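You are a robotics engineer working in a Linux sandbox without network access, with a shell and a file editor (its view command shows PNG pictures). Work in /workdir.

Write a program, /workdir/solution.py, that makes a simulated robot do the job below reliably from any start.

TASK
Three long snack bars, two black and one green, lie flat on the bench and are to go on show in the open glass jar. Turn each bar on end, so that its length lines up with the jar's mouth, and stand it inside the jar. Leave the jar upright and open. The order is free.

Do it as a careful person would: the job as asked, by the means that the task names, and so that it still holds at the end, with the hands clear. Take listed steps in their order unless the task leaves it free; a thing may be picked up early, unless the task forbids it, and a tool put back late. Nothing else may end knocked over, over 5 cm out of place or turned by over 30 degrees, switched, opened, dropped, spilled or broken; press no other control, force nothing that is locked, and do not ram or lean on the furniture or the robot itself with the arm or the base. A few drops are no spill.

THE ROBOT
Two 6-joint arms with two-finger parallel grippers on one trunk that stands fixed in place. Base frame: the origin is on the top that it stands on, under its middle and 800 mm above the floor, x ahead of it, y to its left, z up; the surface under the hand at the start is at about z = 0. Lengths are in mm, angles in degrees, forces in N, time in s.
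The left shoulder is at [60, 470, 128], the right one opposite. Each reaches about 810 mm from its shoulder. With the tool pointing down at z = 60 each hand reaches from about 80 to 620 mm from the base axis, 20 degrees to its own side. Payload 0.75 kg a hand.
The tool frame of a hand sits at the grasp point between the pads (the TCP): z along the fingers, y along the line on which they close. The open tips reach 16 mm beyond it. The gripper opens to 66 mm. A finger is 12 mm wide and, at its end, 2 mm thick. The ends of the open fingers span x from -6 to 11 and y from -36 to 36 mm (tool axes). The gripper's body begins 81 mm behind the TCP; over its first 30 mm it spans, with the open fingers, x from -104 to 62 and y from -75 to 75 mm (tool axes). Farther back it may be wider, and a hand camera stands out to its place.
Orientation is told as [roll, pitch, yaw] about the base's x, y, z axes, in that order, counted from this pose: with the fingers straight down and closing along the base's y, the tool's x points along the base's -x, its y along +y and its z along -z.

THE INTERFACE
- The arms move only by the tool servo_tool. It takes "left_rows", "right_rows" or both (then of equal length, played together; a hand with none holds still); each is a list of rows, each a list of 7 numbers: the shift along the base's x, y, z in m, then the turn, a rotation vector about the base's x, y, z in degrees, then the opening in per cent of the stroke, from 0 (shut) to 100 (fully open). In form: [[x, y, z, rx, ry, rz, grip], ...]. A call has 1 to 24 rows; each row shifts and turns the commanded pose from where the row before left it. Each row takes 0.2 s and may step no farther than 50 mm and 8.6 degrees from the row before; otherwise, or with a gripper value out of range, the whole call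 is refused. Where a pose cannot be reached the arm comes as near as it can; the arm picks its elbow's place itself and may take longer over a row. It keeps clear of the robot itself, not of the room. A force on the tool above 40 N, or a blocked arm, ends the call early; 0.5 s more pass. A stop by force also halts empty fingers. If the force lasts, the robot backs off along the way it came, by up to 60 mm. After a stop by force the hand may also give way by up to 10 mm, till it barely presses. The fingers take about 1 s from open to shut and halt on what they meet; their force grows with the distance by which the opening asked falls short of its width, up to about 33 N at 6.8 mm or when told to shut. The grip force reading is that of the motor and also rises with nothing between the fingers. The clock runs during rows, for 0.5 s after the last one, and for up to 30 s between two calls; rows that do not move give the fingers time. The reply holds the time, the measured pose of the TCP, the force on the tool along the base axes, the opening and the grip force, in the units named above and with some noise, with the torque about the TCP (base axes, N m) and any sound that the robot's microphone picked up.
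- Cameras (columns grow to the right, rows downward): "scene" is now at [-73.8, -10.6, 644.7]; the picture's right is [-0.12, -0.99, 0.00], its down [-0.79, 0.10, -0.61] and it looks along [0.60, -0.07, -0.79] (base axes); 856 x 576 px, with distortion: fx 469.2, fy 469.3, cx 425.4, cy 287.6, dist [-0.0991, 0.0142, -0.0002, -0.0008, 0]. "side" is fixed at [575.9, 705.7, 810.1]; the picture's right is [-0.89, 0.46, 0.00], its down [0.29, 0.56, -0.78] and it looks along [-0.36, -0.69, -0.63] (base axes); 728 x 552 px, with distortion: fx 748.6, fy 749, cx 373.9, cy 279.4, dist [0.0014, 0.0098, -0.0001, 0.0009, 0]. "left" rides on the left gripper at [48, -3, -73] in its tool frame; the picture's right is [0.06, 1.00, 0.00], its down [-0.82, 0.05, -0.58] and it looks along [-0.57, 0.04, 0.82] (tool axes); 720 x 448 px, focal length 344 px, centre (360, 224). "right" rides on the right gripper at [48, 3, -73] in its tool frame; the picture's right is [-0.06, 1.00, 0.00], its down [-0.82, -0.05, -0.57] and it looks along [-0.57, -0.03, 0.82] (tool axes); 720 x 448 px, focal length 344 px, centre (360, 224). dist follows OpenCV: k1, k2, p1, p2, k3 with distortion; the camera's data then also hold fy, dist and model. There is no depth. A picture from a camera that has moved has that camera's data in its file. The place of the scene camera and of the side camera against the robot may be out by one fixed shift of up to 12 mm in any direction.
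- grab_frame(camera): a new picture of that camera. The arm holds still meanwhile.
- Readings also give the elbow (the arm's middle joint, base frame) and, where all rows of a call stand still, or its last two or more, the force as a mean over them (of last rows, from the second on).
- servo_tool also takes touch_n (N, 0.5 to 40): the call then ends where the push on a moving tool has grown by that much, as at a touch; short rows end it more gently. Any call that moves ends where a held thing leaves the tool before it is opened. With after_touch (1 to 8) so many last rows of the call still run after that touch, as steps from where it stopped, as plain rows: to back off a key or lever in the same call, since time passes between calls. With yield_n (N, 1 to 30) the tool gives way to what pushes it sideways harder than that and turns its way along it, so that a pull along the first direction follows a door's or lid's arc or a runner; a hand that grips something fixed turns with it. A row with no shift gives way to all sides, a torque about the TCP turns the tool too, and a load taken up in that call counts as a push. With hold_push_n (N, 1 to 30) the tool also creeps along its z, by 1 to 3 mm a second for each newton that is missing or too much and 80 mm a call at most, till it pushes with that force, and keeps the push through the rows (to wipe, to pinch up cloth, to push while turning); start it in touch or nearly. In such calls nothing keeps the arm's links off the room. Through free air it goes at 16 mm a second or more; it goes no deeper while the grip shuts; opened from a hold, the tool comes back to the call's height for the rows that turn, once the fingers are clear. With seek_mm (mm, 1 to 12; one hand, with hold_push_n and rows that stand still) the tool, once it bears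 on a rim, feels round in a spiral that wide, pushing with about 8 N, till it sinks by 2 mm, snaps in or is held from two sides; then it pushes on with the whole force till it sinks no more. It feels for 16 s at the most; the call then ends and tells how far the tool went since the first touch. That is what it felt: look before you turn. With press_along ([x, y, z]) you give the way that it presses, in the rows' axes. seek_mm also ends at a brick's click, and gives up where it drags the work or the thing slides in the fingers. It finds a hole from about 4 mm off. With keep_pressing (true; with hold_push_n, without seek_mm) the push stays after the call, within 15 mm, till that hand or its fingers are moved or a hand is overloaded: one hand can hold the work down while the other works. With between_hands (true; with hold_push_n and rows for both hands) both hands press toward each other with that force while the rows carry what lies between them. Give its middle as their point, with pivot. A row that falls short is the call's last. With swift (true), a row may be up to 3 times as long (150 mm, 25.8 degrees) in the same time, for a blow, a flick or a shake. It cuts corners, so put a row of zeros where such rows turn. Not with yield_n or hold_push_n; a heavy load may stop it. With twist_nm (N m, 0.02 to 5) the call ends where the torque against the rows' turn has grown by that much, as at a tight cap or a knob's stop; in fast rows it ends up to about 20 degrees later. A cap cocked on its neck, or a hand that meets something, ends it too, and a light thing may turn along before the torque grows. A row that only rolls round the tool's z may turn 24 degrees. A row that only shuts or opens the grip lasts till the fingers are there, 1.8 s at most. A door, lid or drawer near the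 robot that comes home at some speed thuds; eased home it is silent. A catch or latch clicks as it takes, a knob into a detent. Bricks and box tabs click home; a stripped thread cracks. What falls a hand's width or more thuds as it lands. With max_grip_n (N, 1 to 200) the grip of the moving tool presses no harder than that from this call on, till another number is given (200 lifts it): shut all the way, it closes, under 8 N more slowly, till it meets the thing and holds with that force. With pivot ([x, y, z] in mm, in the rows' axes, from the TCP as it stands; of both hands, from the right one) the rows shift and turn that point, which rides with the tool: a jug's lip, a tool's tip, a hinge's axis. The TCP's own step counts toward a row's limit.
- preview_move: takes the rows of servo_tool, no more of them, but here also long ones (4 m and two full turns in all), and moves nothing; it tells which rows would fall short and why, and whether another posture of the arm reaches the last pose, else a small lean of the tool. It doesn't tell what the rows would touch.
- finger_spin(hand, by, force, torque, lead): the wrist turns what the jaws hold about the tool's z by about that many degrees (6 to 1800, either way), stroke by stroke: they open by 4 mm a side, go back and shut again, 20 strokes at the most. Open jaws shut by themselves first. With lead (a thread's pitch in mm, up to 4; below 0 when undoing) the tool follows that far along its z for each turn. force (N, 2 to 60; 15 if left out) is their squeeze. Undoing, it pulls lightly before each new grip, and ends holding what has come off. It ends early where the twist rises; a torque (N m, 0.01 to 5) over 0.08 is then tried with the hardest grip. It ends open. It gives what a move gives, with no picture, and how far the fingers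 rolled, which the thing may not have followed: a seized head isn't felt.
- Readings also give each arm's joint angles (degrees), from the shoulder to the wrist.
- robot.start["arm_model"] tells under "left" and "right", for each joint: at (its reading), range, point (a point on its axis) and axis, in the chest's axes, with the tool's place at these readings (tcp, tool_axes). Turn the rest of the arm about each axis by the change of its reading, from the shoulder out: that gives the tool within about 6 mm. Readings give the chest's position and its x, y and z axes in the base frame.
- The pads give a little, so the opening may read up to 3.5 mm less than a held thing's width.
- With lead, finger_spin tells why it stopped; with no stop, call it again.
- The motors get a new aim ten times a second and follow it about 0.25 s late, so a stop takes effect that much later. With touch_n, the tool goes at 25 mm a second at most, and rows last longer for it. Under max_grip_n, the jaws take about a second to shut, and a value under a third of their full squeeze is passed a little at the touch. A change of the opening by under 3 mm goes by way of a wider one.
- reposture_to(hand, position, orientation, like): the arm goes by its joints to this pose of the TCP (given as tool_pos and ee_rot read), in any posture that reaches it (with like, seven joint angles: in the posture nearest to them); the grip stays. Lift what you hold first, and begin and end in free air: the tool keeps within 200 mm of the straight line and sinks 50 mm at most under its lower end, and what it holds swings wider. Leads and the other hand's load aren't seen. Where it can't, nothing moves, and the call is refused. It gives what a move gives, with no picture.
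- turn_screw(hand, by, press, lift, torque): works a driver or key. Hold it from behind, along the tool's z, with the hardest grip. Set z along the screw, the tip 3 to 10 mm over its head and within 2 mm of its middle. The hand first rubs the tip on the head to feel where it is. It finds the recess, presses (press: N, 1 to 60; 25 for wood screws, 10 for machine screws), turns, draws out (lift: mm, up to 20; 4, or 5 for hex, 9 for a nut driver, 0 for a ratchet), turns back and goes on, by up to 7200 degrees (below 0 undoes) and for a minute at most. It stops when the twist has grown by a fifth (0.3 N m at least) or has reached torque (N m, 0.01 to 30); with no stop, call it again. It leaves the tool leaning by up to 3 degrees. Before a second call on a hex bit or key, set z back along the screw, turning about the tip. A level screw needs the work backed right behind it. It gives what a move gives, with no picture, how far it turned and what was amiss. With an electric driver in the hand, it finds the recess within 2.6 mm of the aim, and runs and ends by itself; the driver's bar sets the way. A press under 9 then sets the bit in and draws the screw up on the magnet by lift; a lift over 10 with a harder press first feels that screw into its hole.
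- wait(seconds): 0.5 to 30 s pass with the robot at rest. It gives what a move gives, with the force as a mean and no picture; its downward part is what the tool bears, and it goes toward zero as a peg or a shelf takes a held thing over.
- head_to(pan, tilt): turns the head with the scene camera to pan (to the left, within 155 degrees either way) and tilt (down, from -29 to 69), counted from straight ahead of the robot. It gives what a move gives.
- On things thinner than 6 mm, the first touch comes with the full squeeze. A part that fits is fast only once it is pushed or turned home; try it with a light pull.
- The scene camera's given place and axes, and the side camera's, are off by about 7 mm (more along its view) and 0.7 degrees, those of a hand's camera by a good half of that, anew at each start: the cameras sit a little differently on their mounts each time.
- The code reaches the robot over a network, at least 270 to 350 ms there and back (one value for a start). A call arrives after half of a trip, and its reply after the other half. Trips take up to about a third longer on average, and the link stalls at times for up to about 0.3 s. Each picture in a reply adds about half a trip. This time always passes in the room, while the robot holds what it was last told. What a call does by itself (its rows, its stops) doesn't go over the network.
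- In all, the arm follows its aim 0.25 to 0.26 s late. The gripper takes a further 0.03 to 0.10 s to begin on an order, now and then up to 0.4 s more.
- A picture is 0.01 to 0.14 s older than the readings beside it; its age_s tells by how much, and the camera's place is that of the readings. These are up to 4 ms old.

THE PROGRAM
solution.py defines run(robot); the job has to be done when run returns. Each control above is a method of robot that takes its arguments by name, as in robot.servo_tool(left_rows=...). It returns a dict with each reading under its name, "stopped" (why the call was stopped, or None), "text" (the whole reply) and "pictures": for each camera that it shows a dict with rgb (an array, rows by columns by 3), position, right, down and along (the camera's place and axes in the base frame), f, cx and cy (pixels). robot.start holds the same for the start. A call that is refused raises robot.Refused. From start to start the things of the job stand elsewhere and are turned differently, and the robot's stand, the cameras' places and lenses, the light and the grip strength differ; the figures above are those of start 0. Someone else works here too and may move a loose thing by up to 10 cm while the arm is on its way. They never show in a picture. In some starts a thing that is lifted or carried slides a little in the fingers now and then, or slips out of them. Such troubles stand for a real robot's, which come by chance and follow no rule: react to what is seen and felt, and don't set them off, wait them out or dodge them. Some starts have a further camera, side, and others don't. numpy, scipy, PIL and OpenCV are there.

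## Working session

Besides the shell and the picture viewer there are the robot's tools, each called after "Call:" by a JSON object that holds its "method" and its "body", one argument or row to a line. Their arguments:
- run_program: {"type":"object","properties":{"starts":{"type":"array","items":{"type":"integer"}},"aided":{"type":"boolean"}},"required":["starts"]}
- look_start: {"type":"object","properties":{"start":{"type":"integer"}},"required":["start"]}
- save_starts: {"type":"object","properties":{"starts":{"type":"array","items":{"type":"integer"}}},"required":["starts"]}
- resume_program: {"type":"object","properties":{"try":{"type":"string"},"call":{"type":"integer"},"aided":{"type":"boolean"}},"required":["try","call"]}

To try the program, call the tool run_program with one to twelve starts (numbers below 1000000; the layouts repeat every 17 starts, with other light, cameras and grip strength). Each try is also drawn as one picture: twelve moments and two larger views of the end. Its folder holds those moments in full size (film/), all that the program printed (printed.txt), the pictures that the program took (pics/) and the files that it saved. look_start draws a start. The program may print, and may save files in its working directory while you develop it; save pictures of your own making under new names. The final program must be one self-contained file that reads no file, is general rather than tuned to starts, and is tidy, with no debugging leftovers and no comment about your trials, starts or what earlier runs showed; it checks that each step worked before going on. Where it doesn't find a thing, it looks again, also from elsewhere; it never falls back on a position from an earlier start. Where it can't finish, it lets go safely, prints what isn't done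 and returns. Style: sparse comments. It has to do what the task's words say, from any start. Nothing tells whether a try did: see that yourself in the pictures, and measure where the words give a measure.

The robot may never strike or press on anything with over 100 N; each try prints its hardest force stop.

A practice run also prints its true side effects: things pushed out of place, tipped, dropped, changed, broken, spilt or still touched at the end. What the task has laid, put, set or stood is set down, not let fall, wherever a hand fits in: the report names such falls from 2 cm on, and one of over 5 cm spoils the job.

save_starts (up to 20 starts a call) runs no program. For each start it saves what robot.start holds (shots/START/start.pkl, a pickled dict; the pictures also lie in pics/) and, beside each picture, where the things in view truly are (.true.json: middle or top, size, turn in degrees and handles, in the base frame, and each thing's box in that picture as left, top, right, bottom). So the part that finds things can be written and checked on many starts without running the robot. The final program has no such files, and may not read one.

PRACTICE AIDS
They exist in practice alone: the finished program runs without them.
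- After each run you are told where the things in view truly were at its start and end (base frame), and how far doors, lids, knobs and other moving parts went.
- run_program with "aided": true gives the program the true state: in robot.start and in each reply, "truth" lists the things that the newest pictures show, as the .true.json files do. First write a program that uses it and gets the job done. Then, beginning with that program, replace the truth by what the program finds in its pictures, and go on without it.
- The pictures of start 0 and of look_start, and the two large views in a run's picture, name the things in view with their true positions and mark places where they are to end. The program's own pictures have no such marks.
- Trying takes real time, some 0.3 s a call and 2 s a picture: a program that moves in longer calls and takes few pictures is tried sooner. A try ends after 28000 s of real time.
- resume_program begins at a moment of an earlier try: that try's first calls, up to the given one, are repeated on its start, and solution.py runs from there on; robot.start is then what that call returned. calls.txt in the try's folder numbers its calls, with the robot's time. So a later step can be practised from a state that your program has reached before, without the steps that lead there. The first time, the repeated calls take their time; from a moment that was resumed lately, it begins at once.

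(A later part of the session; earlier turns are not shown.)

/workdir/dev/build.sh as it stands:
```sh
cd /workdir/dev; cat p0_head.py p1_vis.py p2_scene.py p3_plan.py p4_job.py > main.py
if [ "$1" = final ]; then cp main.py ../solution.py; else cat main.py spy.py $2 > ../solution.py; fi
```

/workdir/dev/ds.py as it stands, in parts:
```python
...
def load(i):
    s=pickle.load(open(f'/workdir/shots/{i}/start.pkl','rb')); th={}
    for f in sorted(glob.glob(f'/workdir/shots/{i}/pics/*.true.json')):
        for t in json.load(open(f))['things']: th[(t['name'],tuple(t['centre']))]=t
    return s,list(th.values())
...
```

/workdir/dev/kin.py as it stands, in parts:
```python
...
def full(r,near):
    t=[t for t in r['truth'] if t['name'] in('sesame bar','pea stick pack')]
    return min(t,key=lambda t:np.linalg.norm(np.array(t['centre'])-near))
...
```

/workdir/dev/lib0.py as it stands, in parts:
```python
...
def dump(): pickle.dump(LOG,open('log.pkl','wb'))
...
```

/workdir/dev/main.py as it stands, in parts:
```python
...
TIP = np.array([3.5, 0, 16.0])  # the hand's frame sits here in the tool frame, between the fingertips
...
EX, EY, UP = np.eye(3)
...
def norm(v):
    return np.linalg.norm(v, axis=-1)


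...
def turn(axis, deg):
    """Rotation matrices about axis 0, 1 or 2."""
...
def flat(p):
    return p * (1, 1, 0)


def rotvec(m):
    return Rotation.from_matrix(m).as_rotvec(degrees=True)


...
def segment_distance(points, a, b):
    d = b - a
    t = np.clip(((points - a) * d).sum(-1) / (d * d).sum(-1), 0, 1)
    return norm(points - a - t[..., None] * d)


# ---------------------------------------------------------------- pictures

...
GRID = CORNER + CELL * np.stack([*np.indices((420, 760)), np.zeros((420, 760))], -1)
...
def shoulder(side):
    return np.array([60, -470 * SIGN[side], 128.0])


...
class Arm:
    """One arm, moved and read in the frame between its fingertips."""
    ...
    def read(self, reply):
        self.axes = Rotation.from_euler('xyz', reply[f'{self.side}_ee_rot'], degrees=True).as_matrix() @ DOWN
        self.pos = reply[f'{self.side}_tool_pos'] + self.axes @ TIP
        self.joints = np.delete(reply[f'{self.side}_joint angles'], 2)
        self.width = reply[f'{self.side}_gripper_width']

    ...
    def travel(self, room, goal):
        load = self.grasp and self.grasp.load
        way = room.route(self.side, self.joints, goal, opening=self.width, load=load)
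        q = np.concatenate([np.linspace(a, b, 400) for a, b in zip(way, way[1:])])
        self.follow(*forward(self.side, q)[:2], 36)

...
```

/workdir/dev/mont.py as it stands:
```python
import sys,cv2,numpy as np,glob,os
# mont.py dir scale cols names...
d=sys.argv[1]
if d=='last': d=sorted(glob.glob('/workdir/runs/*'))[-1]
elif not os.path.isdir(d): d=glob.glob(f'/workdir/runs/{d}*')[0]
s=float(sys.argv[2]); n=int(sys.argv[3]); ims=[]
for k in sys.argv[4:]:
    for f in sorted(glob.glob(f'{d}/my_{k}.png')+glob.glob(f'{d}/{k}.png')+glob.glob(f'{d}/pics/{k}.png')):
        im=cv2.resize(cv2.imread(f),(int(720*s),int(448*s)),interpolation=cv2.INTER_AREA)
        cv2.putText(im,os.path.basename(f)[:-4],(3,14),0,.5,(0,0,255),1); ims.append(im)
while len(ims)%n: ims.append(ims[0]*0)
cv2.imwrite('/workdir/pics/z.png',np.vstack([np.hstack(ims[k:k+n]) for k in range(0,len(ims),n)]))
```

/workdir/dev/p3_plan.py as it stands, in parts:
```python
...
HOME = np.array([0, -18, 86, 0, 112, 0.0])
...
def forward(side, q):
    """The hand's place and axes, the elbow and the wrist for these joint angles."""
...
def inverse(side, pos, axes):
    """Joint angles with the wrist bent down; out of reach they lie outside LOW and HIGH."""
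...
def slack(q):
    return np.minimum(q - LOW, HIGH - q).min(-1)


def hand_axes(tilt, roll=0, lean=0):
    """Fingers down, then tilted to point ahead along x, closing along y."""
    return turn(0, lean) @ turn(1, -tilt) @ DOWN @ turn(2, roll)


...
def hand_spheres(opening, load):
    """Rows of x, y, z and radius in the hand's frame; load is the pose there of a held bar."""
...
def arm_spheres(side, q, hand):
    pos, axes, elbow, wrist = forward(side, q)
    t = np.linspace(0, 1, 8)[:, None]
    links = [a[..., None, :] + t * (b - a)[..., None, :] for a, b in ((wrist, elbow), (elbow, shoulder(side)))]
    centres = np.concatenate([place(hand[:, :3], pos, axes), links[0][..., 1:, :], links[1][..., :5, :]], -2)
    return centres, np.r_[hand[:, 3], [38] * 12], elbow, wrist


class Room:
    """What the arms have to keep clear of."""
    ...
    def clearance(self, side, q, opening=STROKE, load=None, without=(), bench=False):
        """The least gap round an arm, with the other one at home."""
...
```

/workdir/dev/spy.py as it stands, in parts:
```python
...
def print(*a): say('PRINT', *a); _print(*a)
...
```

```bash
cd /workdir/dev && cat > calls.py <<'EOF'
import sys,pickle,glob,numpy as np
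np.set_printoptions(suppress=True,precision=1,linewidth=220)
d=sorted(glob.glob('../runs/*'))[-1] if sys.argv[1]=='last' else glob.glob('../runs/'+sys.argv[1]+'*')[0]
C,L=pickle.load(open(d+'/log.pkl','rb'))
for i in range(int(sys.argv[2])-1,min(int(sys.argv[3]),len(C))):
    n,kw,r=C[i]
    if n=='servo_tool':
        s=[k for k in kw if k.endswith('rows')][0][:-5]; R=np.array(kw[s+'_rows'])
        print(i+1,s[0],len(R),R[:,:3].sum(0)*1000,R[:,3:6].sum(0),round(R[-1,6]),'->',r[s+'_tool_pos'],r[s+'_ee_rot'],np.delete(r[s+'_joint angles'],2).round().astype(int),np.round(r[s+'_force']).astype(int),r[s+'_gripper_width'],r['stopped'] or '',{k:v for k,v in kw.items() if not k.endswith('rows')} or '',{k:v for k,v in r.items() if 'sound' in k} or '')
    else: print(i+1,n,kw)
EOF
python3 calls.py 013 70 82
```

```text
70 grab_frame {'camera': 'right'}
71 r 24 [ -33.8 -302.2   25.8] [  47.7   17.2 -146.1] 62 -> [335.9, -445.7, 351.7] [-6.6, 1.2, 24.4] [ 10 -12  79  -7 112 -17] [12  3  9] 41.1   
72 r 4 [-29.7 -26.9   7.1] [  4.7   2.7 -24.9] 62 -> [306.1, -474.7, 360.6] [-2.0, 2.6, -0.7] [  0 -14  79  -2 118   0] [10  0  9] 41.1   
73 grab_frame {'camera': 'scene'}
74 r 1 [0. 0. 0.] [0. 0. 0.] 100 -> [304.4, -474.8, 360.2] [-2.0, 2.8, -1.0] [  0 -15  80  -2 118   0] [7 0 5] 65.9  {'max_grip_n': 18} 
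75 r 14 [-117.5  119.4 -213. ] [-23.4 -55.6  -3.8] 100 -> [181.8, -355.3, 151.0] [-1.5, -54.9, -22.9] [ 98 -24 146 -43  94 134] [-2 10  1] 65.9   
76 r 5 [  5.1  -0.1 -83.8] [1.2 0.5 0.3] 100 -> [185.4, -353.7, 87.5] [1.4, -54.0, -24.6] [ 97 -14 154 -45  79 146] [-2  1  7] 65.9   
77 r 2 [  1.5  -1.7 -20.3] [-0.8  0.3 -0.3] 100 -> [185.5, -354.0, 87.3] [1.3, -54.0, -24.5] [ 97 -14 154 -45  79 146] [-1  1  5] 65.9   
78 r 2 [  1.4  -1.4 -20.1] [-0.7  0.3 -0.4] 100 -> [185.5, -354.2, 87.2] [1.3, -54.1, -24.5] [ 97 -14 154 -45  79 146] [-1  2  4] 65.9   
79 r 2 [  1.4  -1.2 -20. ] [-0.7  0.4 -0.4] 100 -> [185.9, -354.5, 87.1] [1.2, -54.1, -24.4] [ 97 -14 154 -45  79 146] [-1  2  4] 65.9   
80 r 3 [ 0.   0.  55.1] [0. 0. 0.] 100 -> [186.7, -357.6, 137.4] [-0.4, -54.8, -22.9] [ 98 -24 149 -45  90 135] [ 1  0 -9] 65.9   
81 r 14 [ 115.8 -112.4  206.8] [24.9 53.2  4.9] 100 -> [302.2, -466.0, 345.6] [0.1, 1.0, -0.9] [  1 -17  85   0 113   2] [ -9   0 -13] 65.9   
82 grab_frame {'camera': 'scene'}
```

```bash
cd /workdir/dev && cat ds.py; python3 -c "
from ds import *
s=load(0)[0]
for j in s['arm_model']['right']['joints'] if 'joints' in s['arm_model']['right'] else [s['arm_model']['right']]: print(j)
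"; sed -n 70,82p ../runs/013_start12/calls.txt | cut -c1-260; head -c 1500 ../runs/013_start12/printed.txt
```

```text
import pickle,json,glob,os,numpy as np
def starts(): return sorted(int(os.path.basename(d)) for d in glob.glob('/workdir/shots/*'))
def load(i):
    s=pickle.load(open(f'/workdir/shots/{i}/start.pkl','rb')); th={}
    for f in sorted(glob.glob(f'/workdir/shots/{i}/pics/*.true.json')):
        for t in json.load(open(f))['things']: th[(t['name'],tuple(t['centre']))]=t
    return s,list(th.values())
def named(th,*n): return [t for t in th if t['name'] in n]
{'at': [48.96, 1.48, 0.0, 64.01, 0.2, 115.17, 48.97], 'range': [[-175.0, 175.0], [-104.0, 70.0], [0.0, 0.0], [2.0, 178.0], [-175.0, 175.0], [-105.0, 126.0], [-175.0, 175.0]], 'point': [[60.0, -470.0, -48.0], [60.0, -470.0, 0.0], [60.0, -470.0, 0.0], [104.2, -419.3, 298.4], [223.7, -282.0, 381.4], [283.4, -213.4, 422.9], [282.4, -214.1, 318.1]], 'axis': [[0.0, 0.0, 1.0], [-0.7543, 0.6566, 0.0], [0.0, 0.0, 0.0], [-0.7543, 0.6566, 0.0], [0.5974, 0.6863, 0.4149], [-0.7552, 0.6555, 0.0031], [-0.0098, -0.0066, -0.9999]], 'slides': [False, False, False, False, False, False, False], 'tcp': [281.5, -214.7, 223.1], 'tool_axes': [[-1.0, -0.0005, 0.0091], [-0.0006, 1.0, -0.0066], [-0.0091, -0.0066, -0.9999]]}
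70 167.4 s grab_frame
71 173.2 s servo_tool
72 174.8 s servo_tool
73 175.1 s grab_frame
74 186.1 s servo_tool
75 189.8 s servo_tool
76 191.6 s servo_tool
77 192.7 s servo_tool
78 193.7 s servo_tool
79 194.7 s servo_tool
80 196.1 s servo_tool
81 199.8 s servo_tool
82 200.1 s grab_frame
the green bar is not where it was
the right arm does not get where it should
the right arm does not get where it should
the right arm does not get where it should
the right arm does not get where it should
the right arm does not get where it should
the right arm does not get where it should
the right arm does not get where it should
the right arm does not get where it should
the right arm does not get where it should
```

```bash
cd /workdir/dev && cat > e_probe.py <<'EOF'

def run(robot):
    rng = np.random.default_rng(1)
    arm = Arm(robot, 'right'); room = Room(np.zeros(GRID.shape[:2]))
    arm.travel(room, HOME)
    out = []
    while len(out) < 700:
        pos = np.array([rng.uniform(80, 450), rng.uniform(-520, -100), rng.choice([8, 8, 55, 120])])
        tilt = rng.choice([54, 54, 54, 30, -5, -25]); roll = 0
        if rng.random() < .2:
            pos[2] = rng.uniform(140, 310); tilt = rng.uniform(22, 45); roll = 180
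        axes = turn(2, rng.uniform(0, 360)) @ hand_axes(tilt, roll)
        q = inverse('right', pos, axes)
        if slack(q) < 0: continue
        c = room.clearance('right', q)
        if c < -15 or (q[2] < 125 and rng.random() < .8): continue
        tcp0 = arm.pos - arm.axes @ TIP
        way = np.linspace(arm.joints, q, 7)[1:]
        P, A = forward('right', way)[:2]
        T = np.vstack([tcp0, P - A @ TIP]); A = np.concatenate([[arm.axes], A])
        rows = np.hstack([np.diff(T, axis=0) / 1000, rotvec(A[1:] @ np.swapaxes(A[:-1], 1, 2)), np.full((6, 1), 100)])
        try:
            r = robot.preview_move(right_rows=rows.tolist())
        except robot.Refused as e:
            r = {'text': 'REFUSED ' + str(e)}
        out.append((pos, axes, q, c, {k: v for k, v in r.items() if k != 'pictures'}))
    pickle.dump(out, open('probe.pkl', 'wb'))
EOF
sh build.sh x e_probe.py
```

```text
(no output)
```

Call:
{"method": "run_program", "body": {
  "starts": [12],
  "aided": true
}}

```text
start 12: the program ran to its end; ended at 217 s after 701 calls; force stops 0; side effects: none; picture: runs/014_start12/film.png
truly, at the start (base frame, mm): sesame bar middle [187.0, -281.0, 10.0], turned -164.0 degrees; glass storage jar middle [389.0, -143.0, 82.0], turned -52.0 degrees; pea stick pack middle [291.0, 61.0, 10.0], turned 128.0 degrees; sesame bar middle [283.0, -399.0, 10.0], turned 66.0 degrees; tongs middle [326.0, 540.0, 15.0], turned 0.0 degrees; sweet scoop middle [300.0, 339.0, 21.0], turned 2.0 degrees; ink pad middle [606.0, 325.0, 438.0], turned -90.0 degrees; spray bottle middle [440.0, 700.0, 135.0], turned 0.0 degrees; purple tub lid middle [370.0, 204.0, 64.0], turned -90.0 degrees; green tub lid middle [230.0, 204.0, 64.0], turned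 -90.0 degrees; tub with the purple lid middle [370.0, 204.0, 33.0], turned -90.0 degrees; tub with the green lid middle [230.0, 204.0, 33.0], turned -90.0 degrees; tub with the white lid middle [606.0, 170.0, 463.0], turned -90.0 degrees
truly, at the end (base frame, mm): sesame bar middle [187.0, -281.0, 10.0], turned -164.0 degrees; glass storage jar middle [389.0, -143.0, 82.0], turned -52.0 degrees; pea stick pack middle [291.0, 61.0, 10.0], turned 128.0 degrees; sesame bar middle [283.0, -399.0, 10.0], turned 66.0 degrees; tongs middle [326.0, 540.0, 15.0], turned 0.0 degrees; sweet scoop middle [300.0, 339.0, 21.0], turned 2.0 degrees; ink pad middle [606.0, 325.0, 438.0], turned -90.0 degrees; shop scale middle [370.0, -680.0, 210.0], turned -90.0 degrees; spray bottle middle [440.0, 700.0, 135.0], turned 0.0 degrees; green tub lid middle [230.0, 204.0, 64.0], turned -90.0 degrees; purple tub lid middle [370.0, 204.0, 64.0], turned -90.0 degrees; shop scale tare button middle [226.0, -740.0, 64.0], slid to -0.0 (shut 0.0, open 2.0); tub with the green lid middle [230.0, 204.0, 33.0], turned -90.0 degrees; tub with the purple lid middle [370.0, 204.0, 33.0], turned -90.0 degrees; tub with the white lid middle [606.0, 170.0, 463.0], turned -90.0 degrees
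truly, parts that move: shop scale tare button slides from 0 (shut) to 2 (open) mm: -0 at the start, -0 to -0 on the way, -0 at the end
```

```bash
cd /workdir/dev && python3 -c "
import pickle,re,collections,numpy as np
np.set_printoptions(suppress=True,precision=0,linewidth=200)
O=pickle.load(open('../runs/014_start12/probe.pkl','rb'))
c=collections.Counter(re.sub(r'-?[\d.]+','#',o[4]['text'])[:330] for o in O)
for k,v in c.most_common(8): print(v,repr(k))
bad=[o for o in O if any('short' in k for k in o[4])]
print(len(bad)); print(bad[0][4])
"
```

```text
642 'every row is in reach'
31 "right hand would fall short: row # (row #: the arm would meet the robot's body; short by # mm and # degrees; no clear posture reaches the last pose from here; it does with the tool turned by [#, #, #] degrees about the base axes)"
23 "right hand would fall short: row # (row #: the arm would meet the robot's body; short by # mm and # degrees; no clear posture reaches the last pose from here)"
4 "right hand would fall short: row #, # (row #: the arm would meet the robot's body; short by # mm and # degrees; no clear posture reaches the last pose from here)"
58
{'stopped': None, 'text': "right hand would fall short: row 6 (row 6: the arm would meet the robot's body; short by 8.0 mm and 1.0 degrees; no clear posture reaches the last pose from here; it does with the tool turned by [-15.0, 0.0, 1.0] degrees about the base axes)", 'right hand would fall short': "row 6 (row 6: the arm would meet the robot's body; short by 8.0 mm and 1.0 degrees; no clear posture reaches the last pose from here; it does with the tool turned by [-15.0, 0.0, 1.0] degrees about the base axes)", 'truth': [{'name': 'sesame bar', 'centre': [187.0, -281.0, 10.0], 'size': [34.0, 125.0, 20.0], 'yaw': -164.0, 'tilt': 0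, 'foot_top_z': [0.0, 20.0]}, {'name': 'glass storage jar', 'centre': [389.0, -143.0, 82.0], 'size': [100.0, 100.0, 164.0], 'yaw': -52.0, 'tilt': 0, 'foot_top_z': [0.0, 164.0]}, {'name': 'pea stick pack', 'centre': [291.0, 61.0, 10.0], 'size': [34.0, 125.0, 20.0], 'yaw': 128.0, 'tilt': 0, 'foot_top_z': [0.0, 20.0]}, {'name': 'sesame bar', 'centre': [283.0, -399.0, 10.0], 'size': [34.0, 125.0, 20.0], 'yaw': 66.0, 'tilt': 0, 'foot_top_z': [0.0, 20.0]}, {'name': 'tongs', 'centre': [326.0, 540.0, 15.0], 'size': [269.0, 45.0, 30.0], 'yaw': 0.0, 'tilt': 0, 'foot_top_z': [0.0, 30.0], 'handles': [[294.0, 525.0, 15.0]]}, {'name': 'sweet scoop', 'centre': [300.0, 339.0, 21.0], 'size': [219.0, 75.0, 41.0], 'yaw': 2.0, 'tilt': 0, 'foot_top_z': [0.0, 41.0], 'handles': [[365.0, 343.0, 25.0]]}, {'name': 'ink pad', 'centre': [606.0, 325.0, 438.0], 'size': [110.0, 144.0, 16.0], 'yaw': -90.0, 'tilt': 0, 'foot_top_z': [430.0, 446.0]}, {'name': 'shop scale', 'centre': [370.0, -680.0, 210.0], 'size': [320.0, 360.0, 420.0], 'yaw': -90.0, 'tilt': 0, 'foot_top_z': [0.0, 420.0]}, {'name': 'spray bottle', 'centre': [440.0, 700.0, 135.0], 'size': [111.0, 58.0, 270.0], 'yaw': 0.0, 'tilt': 0, 'foot_top_z': [0.0, 270.0]}, {'name': 'purple tub lid', 'centre': [370.0, 204.0, 64.0], 'size': [116.0, 116.0, 10.0], 'yaw': -90.0, 'tilt': 0, 'foot_top_z': [60.0, 69.0]}, {'name': 'green tub lid', 'centre': [230.0, 204.0, 64.0], 'size': [116.0, 116.0, 10.0], 'yaw': -90.0, 'tilt': 0, 'foot_top_z': [60.0, 69.0]}, {'name': 'shop scale tare button', 'centre': [226.0, -740.0, 64.0], 'handles': [[226.0, -740.0, 66.0]], 'moves': 'slides', 'axis': [0.51, 0.0, -0.86], 'now': -0.0, 'shut_open': [0.0, 2.0]}, {'name': 'tub with the purple lid', 'centre': [370.0, 204.0, 33.0], 'size': [108.0, 108.0, 65.0], 'yaw': -90.0, 'tilt':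 0, 'foot_top_z': [0.0, 65.0]}, {'name': 'tub with the green lid', 'centre': [230.0, 204.0, 33.0], 'size': [108.0, 108.0, 65.0], 'yaw': -90.0, 'tilt': 0, 'foot_top_z': [0.0, 65.0]}, {'name': 'tub with the white lid', 'centre': [606.0, 170.0, 463.0], 'size': [108.0, 108.0, 65.0], 'yaw': -90.0, 'tilt': 0, 'foot_top_z': [430.0, 495.0]}]}
```

```bash
cd /workdir/dev && cat > a_probe.py <<'EOF'
import pickle,re
exec(open('main.py').read())
np.set_printoptions(suppress=True,precision=0,linewidth=200)
O=pickle.load(open('../runs/014_start12/probe.pkl','rb'))
Q=np.array([o[2] for o in O]); bad=np.array(['right hand would fall short' in o[4] for o in O]); C=np.array([o[3] for o in O])
short=np.array([float(re.findall(r'short by ([\d.]+)',o[4]['text'])[-1]) if b else 0 for o,b in zip(O,bad)])
pos,axes,elbow,wrist=forward('right',Q)
rw=norm(flat(wrist-shoulder('right')))
for k in np.argsort(-C):
    if bad[k] and C[k]>-3: print(Q[k],'c',round(C[k]),'short',short[k],'wrist r,z',round(rw[k]),round(wrist[k,2]))
import matplotlib; matplotlib.use('Agg'); import matplotlib.pyplot as plt
f,a=plt.subplots(1,2,figsize=(12,5))
a[0].scatter(rw,wrist[:,2],c=np.where(bad,'r','g'),s=8); a[1].scatter(Q[:,2],Q[:,4],c=np.where(bad,'r','g'),s=8); plt.savefig('/workdir/pics/z.png',dpi=80)
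EOF
python3 a_probe.py
```

```text
[ -22.    1.  164.   85.   54. -161.] c 220 short 9.0 wrist r,z 142 138
[ 78.   1. 163. -79.  56. 161.] c 207 short 21.0 wrist r,z 150 138
[ -49.   10.  147.   40.   71. -162.] c 205 short 14.0 wrist r,z 226 138
[  22.   -0.  165.   84.   54. -162.] c 198 short 10.0 wrist r,z 135 138
[ 37.  13. 141. -27.  77. 166.] c 197 short 11.0 wrist r,z 255 138
[ -44.   -6.  148.   26.   61. -147.] c 197 short 7.0 wrist r,z 213 197
[  58.  -20.  159.  -39.   26. -107.] c 189 short 13.0 wrist r,z 150 202
[ -3. -30. 168.  46.  26. -78.] c 172 short 10.0 wrist r,z 104 197
[ -19.   -1.  146.   35.   82. -156.] c 171 short 5.0 wrist r,z 228 185
[ -17.    8.  150.   39.   70. -163.] c 166 short 22.0 wrist r,z 214 138
[ -39.    6.  154.   50.   66. -161.] c 163 short 23.0 wrist r,z 195 138
[ 46.   1. 164. -72.  57. 162.] c 156 short 23.0 wrist r,z 142 138
[ 41. -11. 151. -25.  56. -40.] c 154 short 18.0 wrist r,z 194 202
[ 83.   5. 157. -55.  63. 161.] c 149 short 29.0 wrist r,z 181 138
[ 14. -20. 153.  -6.  48. -67.] c 137 short 6.0 wrist r,z 173 223
[   4.    5.  156.   52.   65. -162.] c 136 short 44.0 wrist r,z 183 138
[ 46. -10. 151.   6.  64.   8.] c 133 short 33.0 wrist r,z 195 202
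[   4.   -7.  153.   47.   75. -150.] c 127 short 16.0 wrist r,z 191 185
[105. -30. 167. -48.  34.  93.] c 126 short 25.0 wrist r,z 105 197
[ 32. -23. 156.  -1.  52. -12.] c 125 short 8.0 wrist r,z 159 223
[ 12. -23. 156.  -2.  52. -20.] c 124 short 19.0 wrist r,z 157 223
[  27.  -23.  162.  -13.   17. -160.] c 123 short 25.0 wrist r,z 135 202
[  26.  -11.  153.   21.   63. -153.] c 115 short 60.0 wrist r,z 187 197
[  -9.    7.  153.   32.   71. -167.] c 111 short 62.0 wrist r,z 200 138
[ -8. -24. 157.   1.  52.  11.] c 107 short 12.0 wrist r,z 153 223
[  0. -34. 152.  -1.  67. -13.] c 101 short 5.0 wrist r,z 147 270
[107. -15. 157. -35.  55. 136.] c 98 short 24.0 wrist r,z 165 197
[-15. -23. 149.  -2.  78.  -4.] c 96 short 37.0 wrist r,z 179 249
[ 18. -30. 154.  28.  63.  66.] c 86 short 18.0 wrist r,z 151 249
[ 73. -26. 158.   0.  53.   4.] c 83 short 16.0 wrist r,z 145 223
[ 73.  -1. 167. -63.  60. 164.] c 80 short 40.0 wrist r,z 130 138
[ -52.  -19.  160.   37.   53. -131.] c 74 short 42.0 wrist r,z 148 197
[ -13.    3.  159.   46.   65. -165.] c 69 short 59.0 wrist r,z 167 138
[102. -31. 166. -37.  41. -84.] c 67 short 50.0 wrist r,z 108 202
[ -46.  -12.  158.   48.   74. -149.] c 67 short 13.0 wrist r,z 163 185
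[ 37. -26. 152.  -5.  79. -10.] c 67 short 52.0 wrist r,z 167 249
[ 57. -28. 159.   6.  47. 107.] c 60 short 52.0 wrist r,z 137 223
[ 33. -29. 160.  -2.  54. -20.] c 50 short 41.0 wrist r,z 132 223
[ 11. -29. 160.  -1.  54.  -5.] c 46 short 27.0 wrist r,z 133 223
[  69.  -24.  157.   -2.   42. -166.] c 43 short 4.0 wrist r,z 153 223
[ 87. -23. 162. -32.  51. -57.] c 42 short 48.0 wrist r,z 135 202
[ 17. -34. 163.   5.  48. 131.] c 40 short 59.0 wrist r,z 117 223
[ 86. -33. 169. -44.  45. 107.] c 39 short 45.0 wrist r,z 97 197
[  7. -29. 160.   6.  50.  75.] c 27 short 51.0 wrist r,z 134 223
[ 39. -17. 159. -21.  64. 154.] c 24 short 17.0 wrist r,z 156 197
[ 11. -33. 162.  -2.  55. -22.] c 19 short 57.0 wrist r,z 120 223
[ 13. -43. 156.   3.  62. 149.] c 15 short 20.0 wrist r,z 116 270
[  51.  -48.  158.   -3.   66. -139.] c 10 short 39.0 wrist r,z 99 270
[-11. -34. 163.  -4.  55. -38.] c 8 short 59.0 wrist r,z 117 223
[-87. -45. 143.  20. 107.  39.] c 7 short 5.0 wrist r,z 127 340
[ -31.  -14.  160.   42.   77. -153.] c 7 short 39.0 wrist r,z 155 185
[ 16. -63. 150.   0.  98.   1.] c 3 short 15.0 wrist r,z 61 335
[ 25. -21. 160. -20.  60. -32.] c 3 short 8.0 wrist r,z 146 202Traceback (most recent call last):
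  File "/workdir/dev/a_probe.py", line 11, in <module>
    import matplotlib; matplotlib.use('Agg'); import matplotlib.pyplot as plt
    ^^^^^^^^^^^^^^^^^
ModuleNotFoundError: No module named 'matplotlib'
```

```bash
cd /workdir/dev && sed -i '/matplotlib/,$d' a_probe.py && sed -i 's/^for k in np.argsort(-C):/for k in []:/' a_probe.py && cat >> a_probe.py <<'EOF'
for lo in range(120,170,5):
    m=(Q[:,2]>=lo)&(Q[:,2]<lo+5)&(C>0); print(lo,m.sum(),bad[m].sum())
hand=hand_spheres(66,None)
cen,rad,el,wr=arm_spheres('right',Q,hand)
S=shoulder('right')
n=len(hand)
def ev(name,d):
    m=C>0; thr=d[m&bad].max(); print(name,'thr',round(thr),'good lost',(m&~bad&(d<=thr)).sum(),'of',(m&~bad).sum(), np.sort(d[m&bad])[-8:])
up=turn(2,Q[:,0])@turn(1,Q[:,1]); knee=S+up@(0,0,300.)
for name,a,b in (('base',S-128*UP,S),('base2',S-128*UP,S-40*UP),('upper',S[None,None],knee[:,None]),('upper2',S[None,None],el[:,None])):
    D=segment_distance(cen,a,b)-rad
    ev(name+' hand',D[:,:n].min(1))
    ev(name+' wrist',segment_distance(wr[:,None],a,b)[:,0])
D=segment_distance(cen,S-128*UP,S)-rad
k=np.flatnonzero(bad&(C>0))
for i in k[np.argsort(-D[k,:n].min(1))][:14]: print(Q[i],short[i],D[i,:n].min().round(),hand[D[i,:n].argmin()],(cen[i,:n]-S)[[n-6,n-4]]@turn(2,Q[i,0]))
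EOF
python3 a_probe.py
```

```text
120 15 0
125 96 0
130 113 0
135 81 0
140 74 2
145 61 6
150 36 10
155 38 17
160 27 12
165 13 6
base hand thr 110 good lost 72 of 641 [ 95.  99. 100. 101. 102. 106. 107. 110.]
base wrist thr 255 good lost 180 of 641 [214. 216. 216. 224. 226. 235. 247. 255.]
base2 hand thr 111 good lost 48 of 641 [ 98.  99. 101. 101. 104. 106. 107. 111.]
base2 wrist thr 282 good lost 217 of 641 [232. 234. 240. 241. 248. 254. 260. 282.]
upper hand thr 129 good lost 106 of 641 [100. 102. 103. 106. 110. 111. 113. 129.]
upper wrist thr 247 good lost 180 of 641 [210. 212. 212. 219. 221. 229. 240. 247.]
upper2 hand thr 121 good lost 100 of 641 [ 99. 100. 102. 105. 106. 111. 113. 121.]
upper2 wrist thr 229 good lost 180 of 641 [198. 199. 200. 206. 208. 215. 223. 229.]
[ -44.   -6.  148.   26.   61. -147.] 7.0 110.0 [ -14.   56. -112.   22.] [[140.  88.  27.]
 [167.  56.  46.]]
[ 37.  13. 141. -27.  77. 166.] 11.0 107.0 [ -7. -44. -40.  11.] [[153. -67.  18.]
 [192. -41.  19.]]
[ -49.   10.  147.   40.   71. -162.] 14.0 106.0 [ -14.   56. -112.   22.] [[146.  92.  18.]
 [176.  57.  19.]]
[ -22.    1.  164.   85.   54. -161.] 9.0 102.0 [   0.    0. -216.   40.] [[156. 121.  18.]
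 [151.  75.  19.]]
[  58.  -20.  159.  -39.   26. -107.] 13.0 101.0 [ -82.    0. -122.   27.] [[126.  20. -44.]
 [133.  15.   2.]]
[ -19.   -1.  146.   35.   82. -156.] 5.0 100.0 [ -9.  48. -58.  15.] [[141.  85.  65.]
 [174.  53.  66.]]
[ 78.   1. 163. -79.  56. 161.] 21.0 99.0 [  10.  -56. -112.   22.] [[ 150. -122.   18.]
 [ 150.  -76.   19.]]
[ 41. -11. 151. -25.  56. -40.] 18.0 95.0 [  10.   56. -112.   22.] [[211.  26. -44.]
 [206.  19.   2.]]
[  22.   -0.  165.   84.   54. -162.] 10.0 95.0 [   0.    0. -216.   40.] [[145. 122.  18.]
 [141.  75.  19.]]
[ -17.    8.  150.   39.   70. -163.] 22.0 93.0 [ -14.   56. -112.   22.] [[131.  89.  18.]
 [162.  55.  19.]]
[ -39.    6.  154.   50.   66. -161.] 23.0 91.0 [ -14.   56. -112.   22.] [[134. 106.  18.]
 [157.  66.  19.]]
[ 14. -20. 153.  -6.  48. -67.] 6.0 90.0 [  10.   56. -112.   22.] [[195.  66.  -6.]
 [188.  44.  35.]]
[ 46. -10. 151.   6.  64.   8.] 33.0 89.0 [  42.   -8. -102.   18.] [[226.  -7. -44.]
 [218.  -5.   2.]]
[   4.   -7.  153.   47.   75. -150.] 16.0 88.0 [ -14.   56. -112.   22.] [[130. 106.  65.]
 [153.  66.  66.]]
```

```bash
cd /workdir/dev && python3 mont.py 013 0.62 3 033_right 036_right 039_right 064_right 067_right 070_right; tail -1 ../runs/013_start12/out.txt; python3 calls.py 013 63 69
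```

```text
[151] END real 657 sim [395.9]
63 r 7 [ 19.2  -1.2 -59.4] [0.1 8.3 0.3] 0 -> [383.7, -142.7, 184.3] [-1.7, 28.1, 178.9] [  55    8   93  -25   63 -117] [-3 -5 -1] 33.2   
64 grab_frame {'camera': 'right'}
65 r 3 [  7.6   0.4 -28. ] [0.1 3.2 0.4] 0 -> [392.0, -142.0, 157.9] [-1.9, 25.0, 179.0] [  52   11   93  -22   61 -119] [1 3 7] 33.2   
66 r 1 [0. 0. 0.] [0. 0. 0.] 62 -> [391.2, -142.1, 156.9] [-2.0, 24.6, 178.9] [  52   11   93  -21   61 -119] [0 0 4] 41.1  {'max_grip_n': 18} 
67 grab_frame {'camera': 'right'}
68 r 4 [-6.1 -1.1 30.7] [-0.2 -3.3  0.2] 62 -> [386.8, -144.1, 168.5] [0.2, 26.3, -179.6] [  54   10   93  -24   63 -118] [ 1 -2 -8] 41.1   
69 r 6 [-23.5  -2.5 142. ] [  1.8 -10.6  -0.4] 62 -> [366.1, -140.9, 311.3] [-1.9, 37.3, 179.0] [  60    3   78  -32   79 -119] [ 0 -1 -8] 41.1   
```

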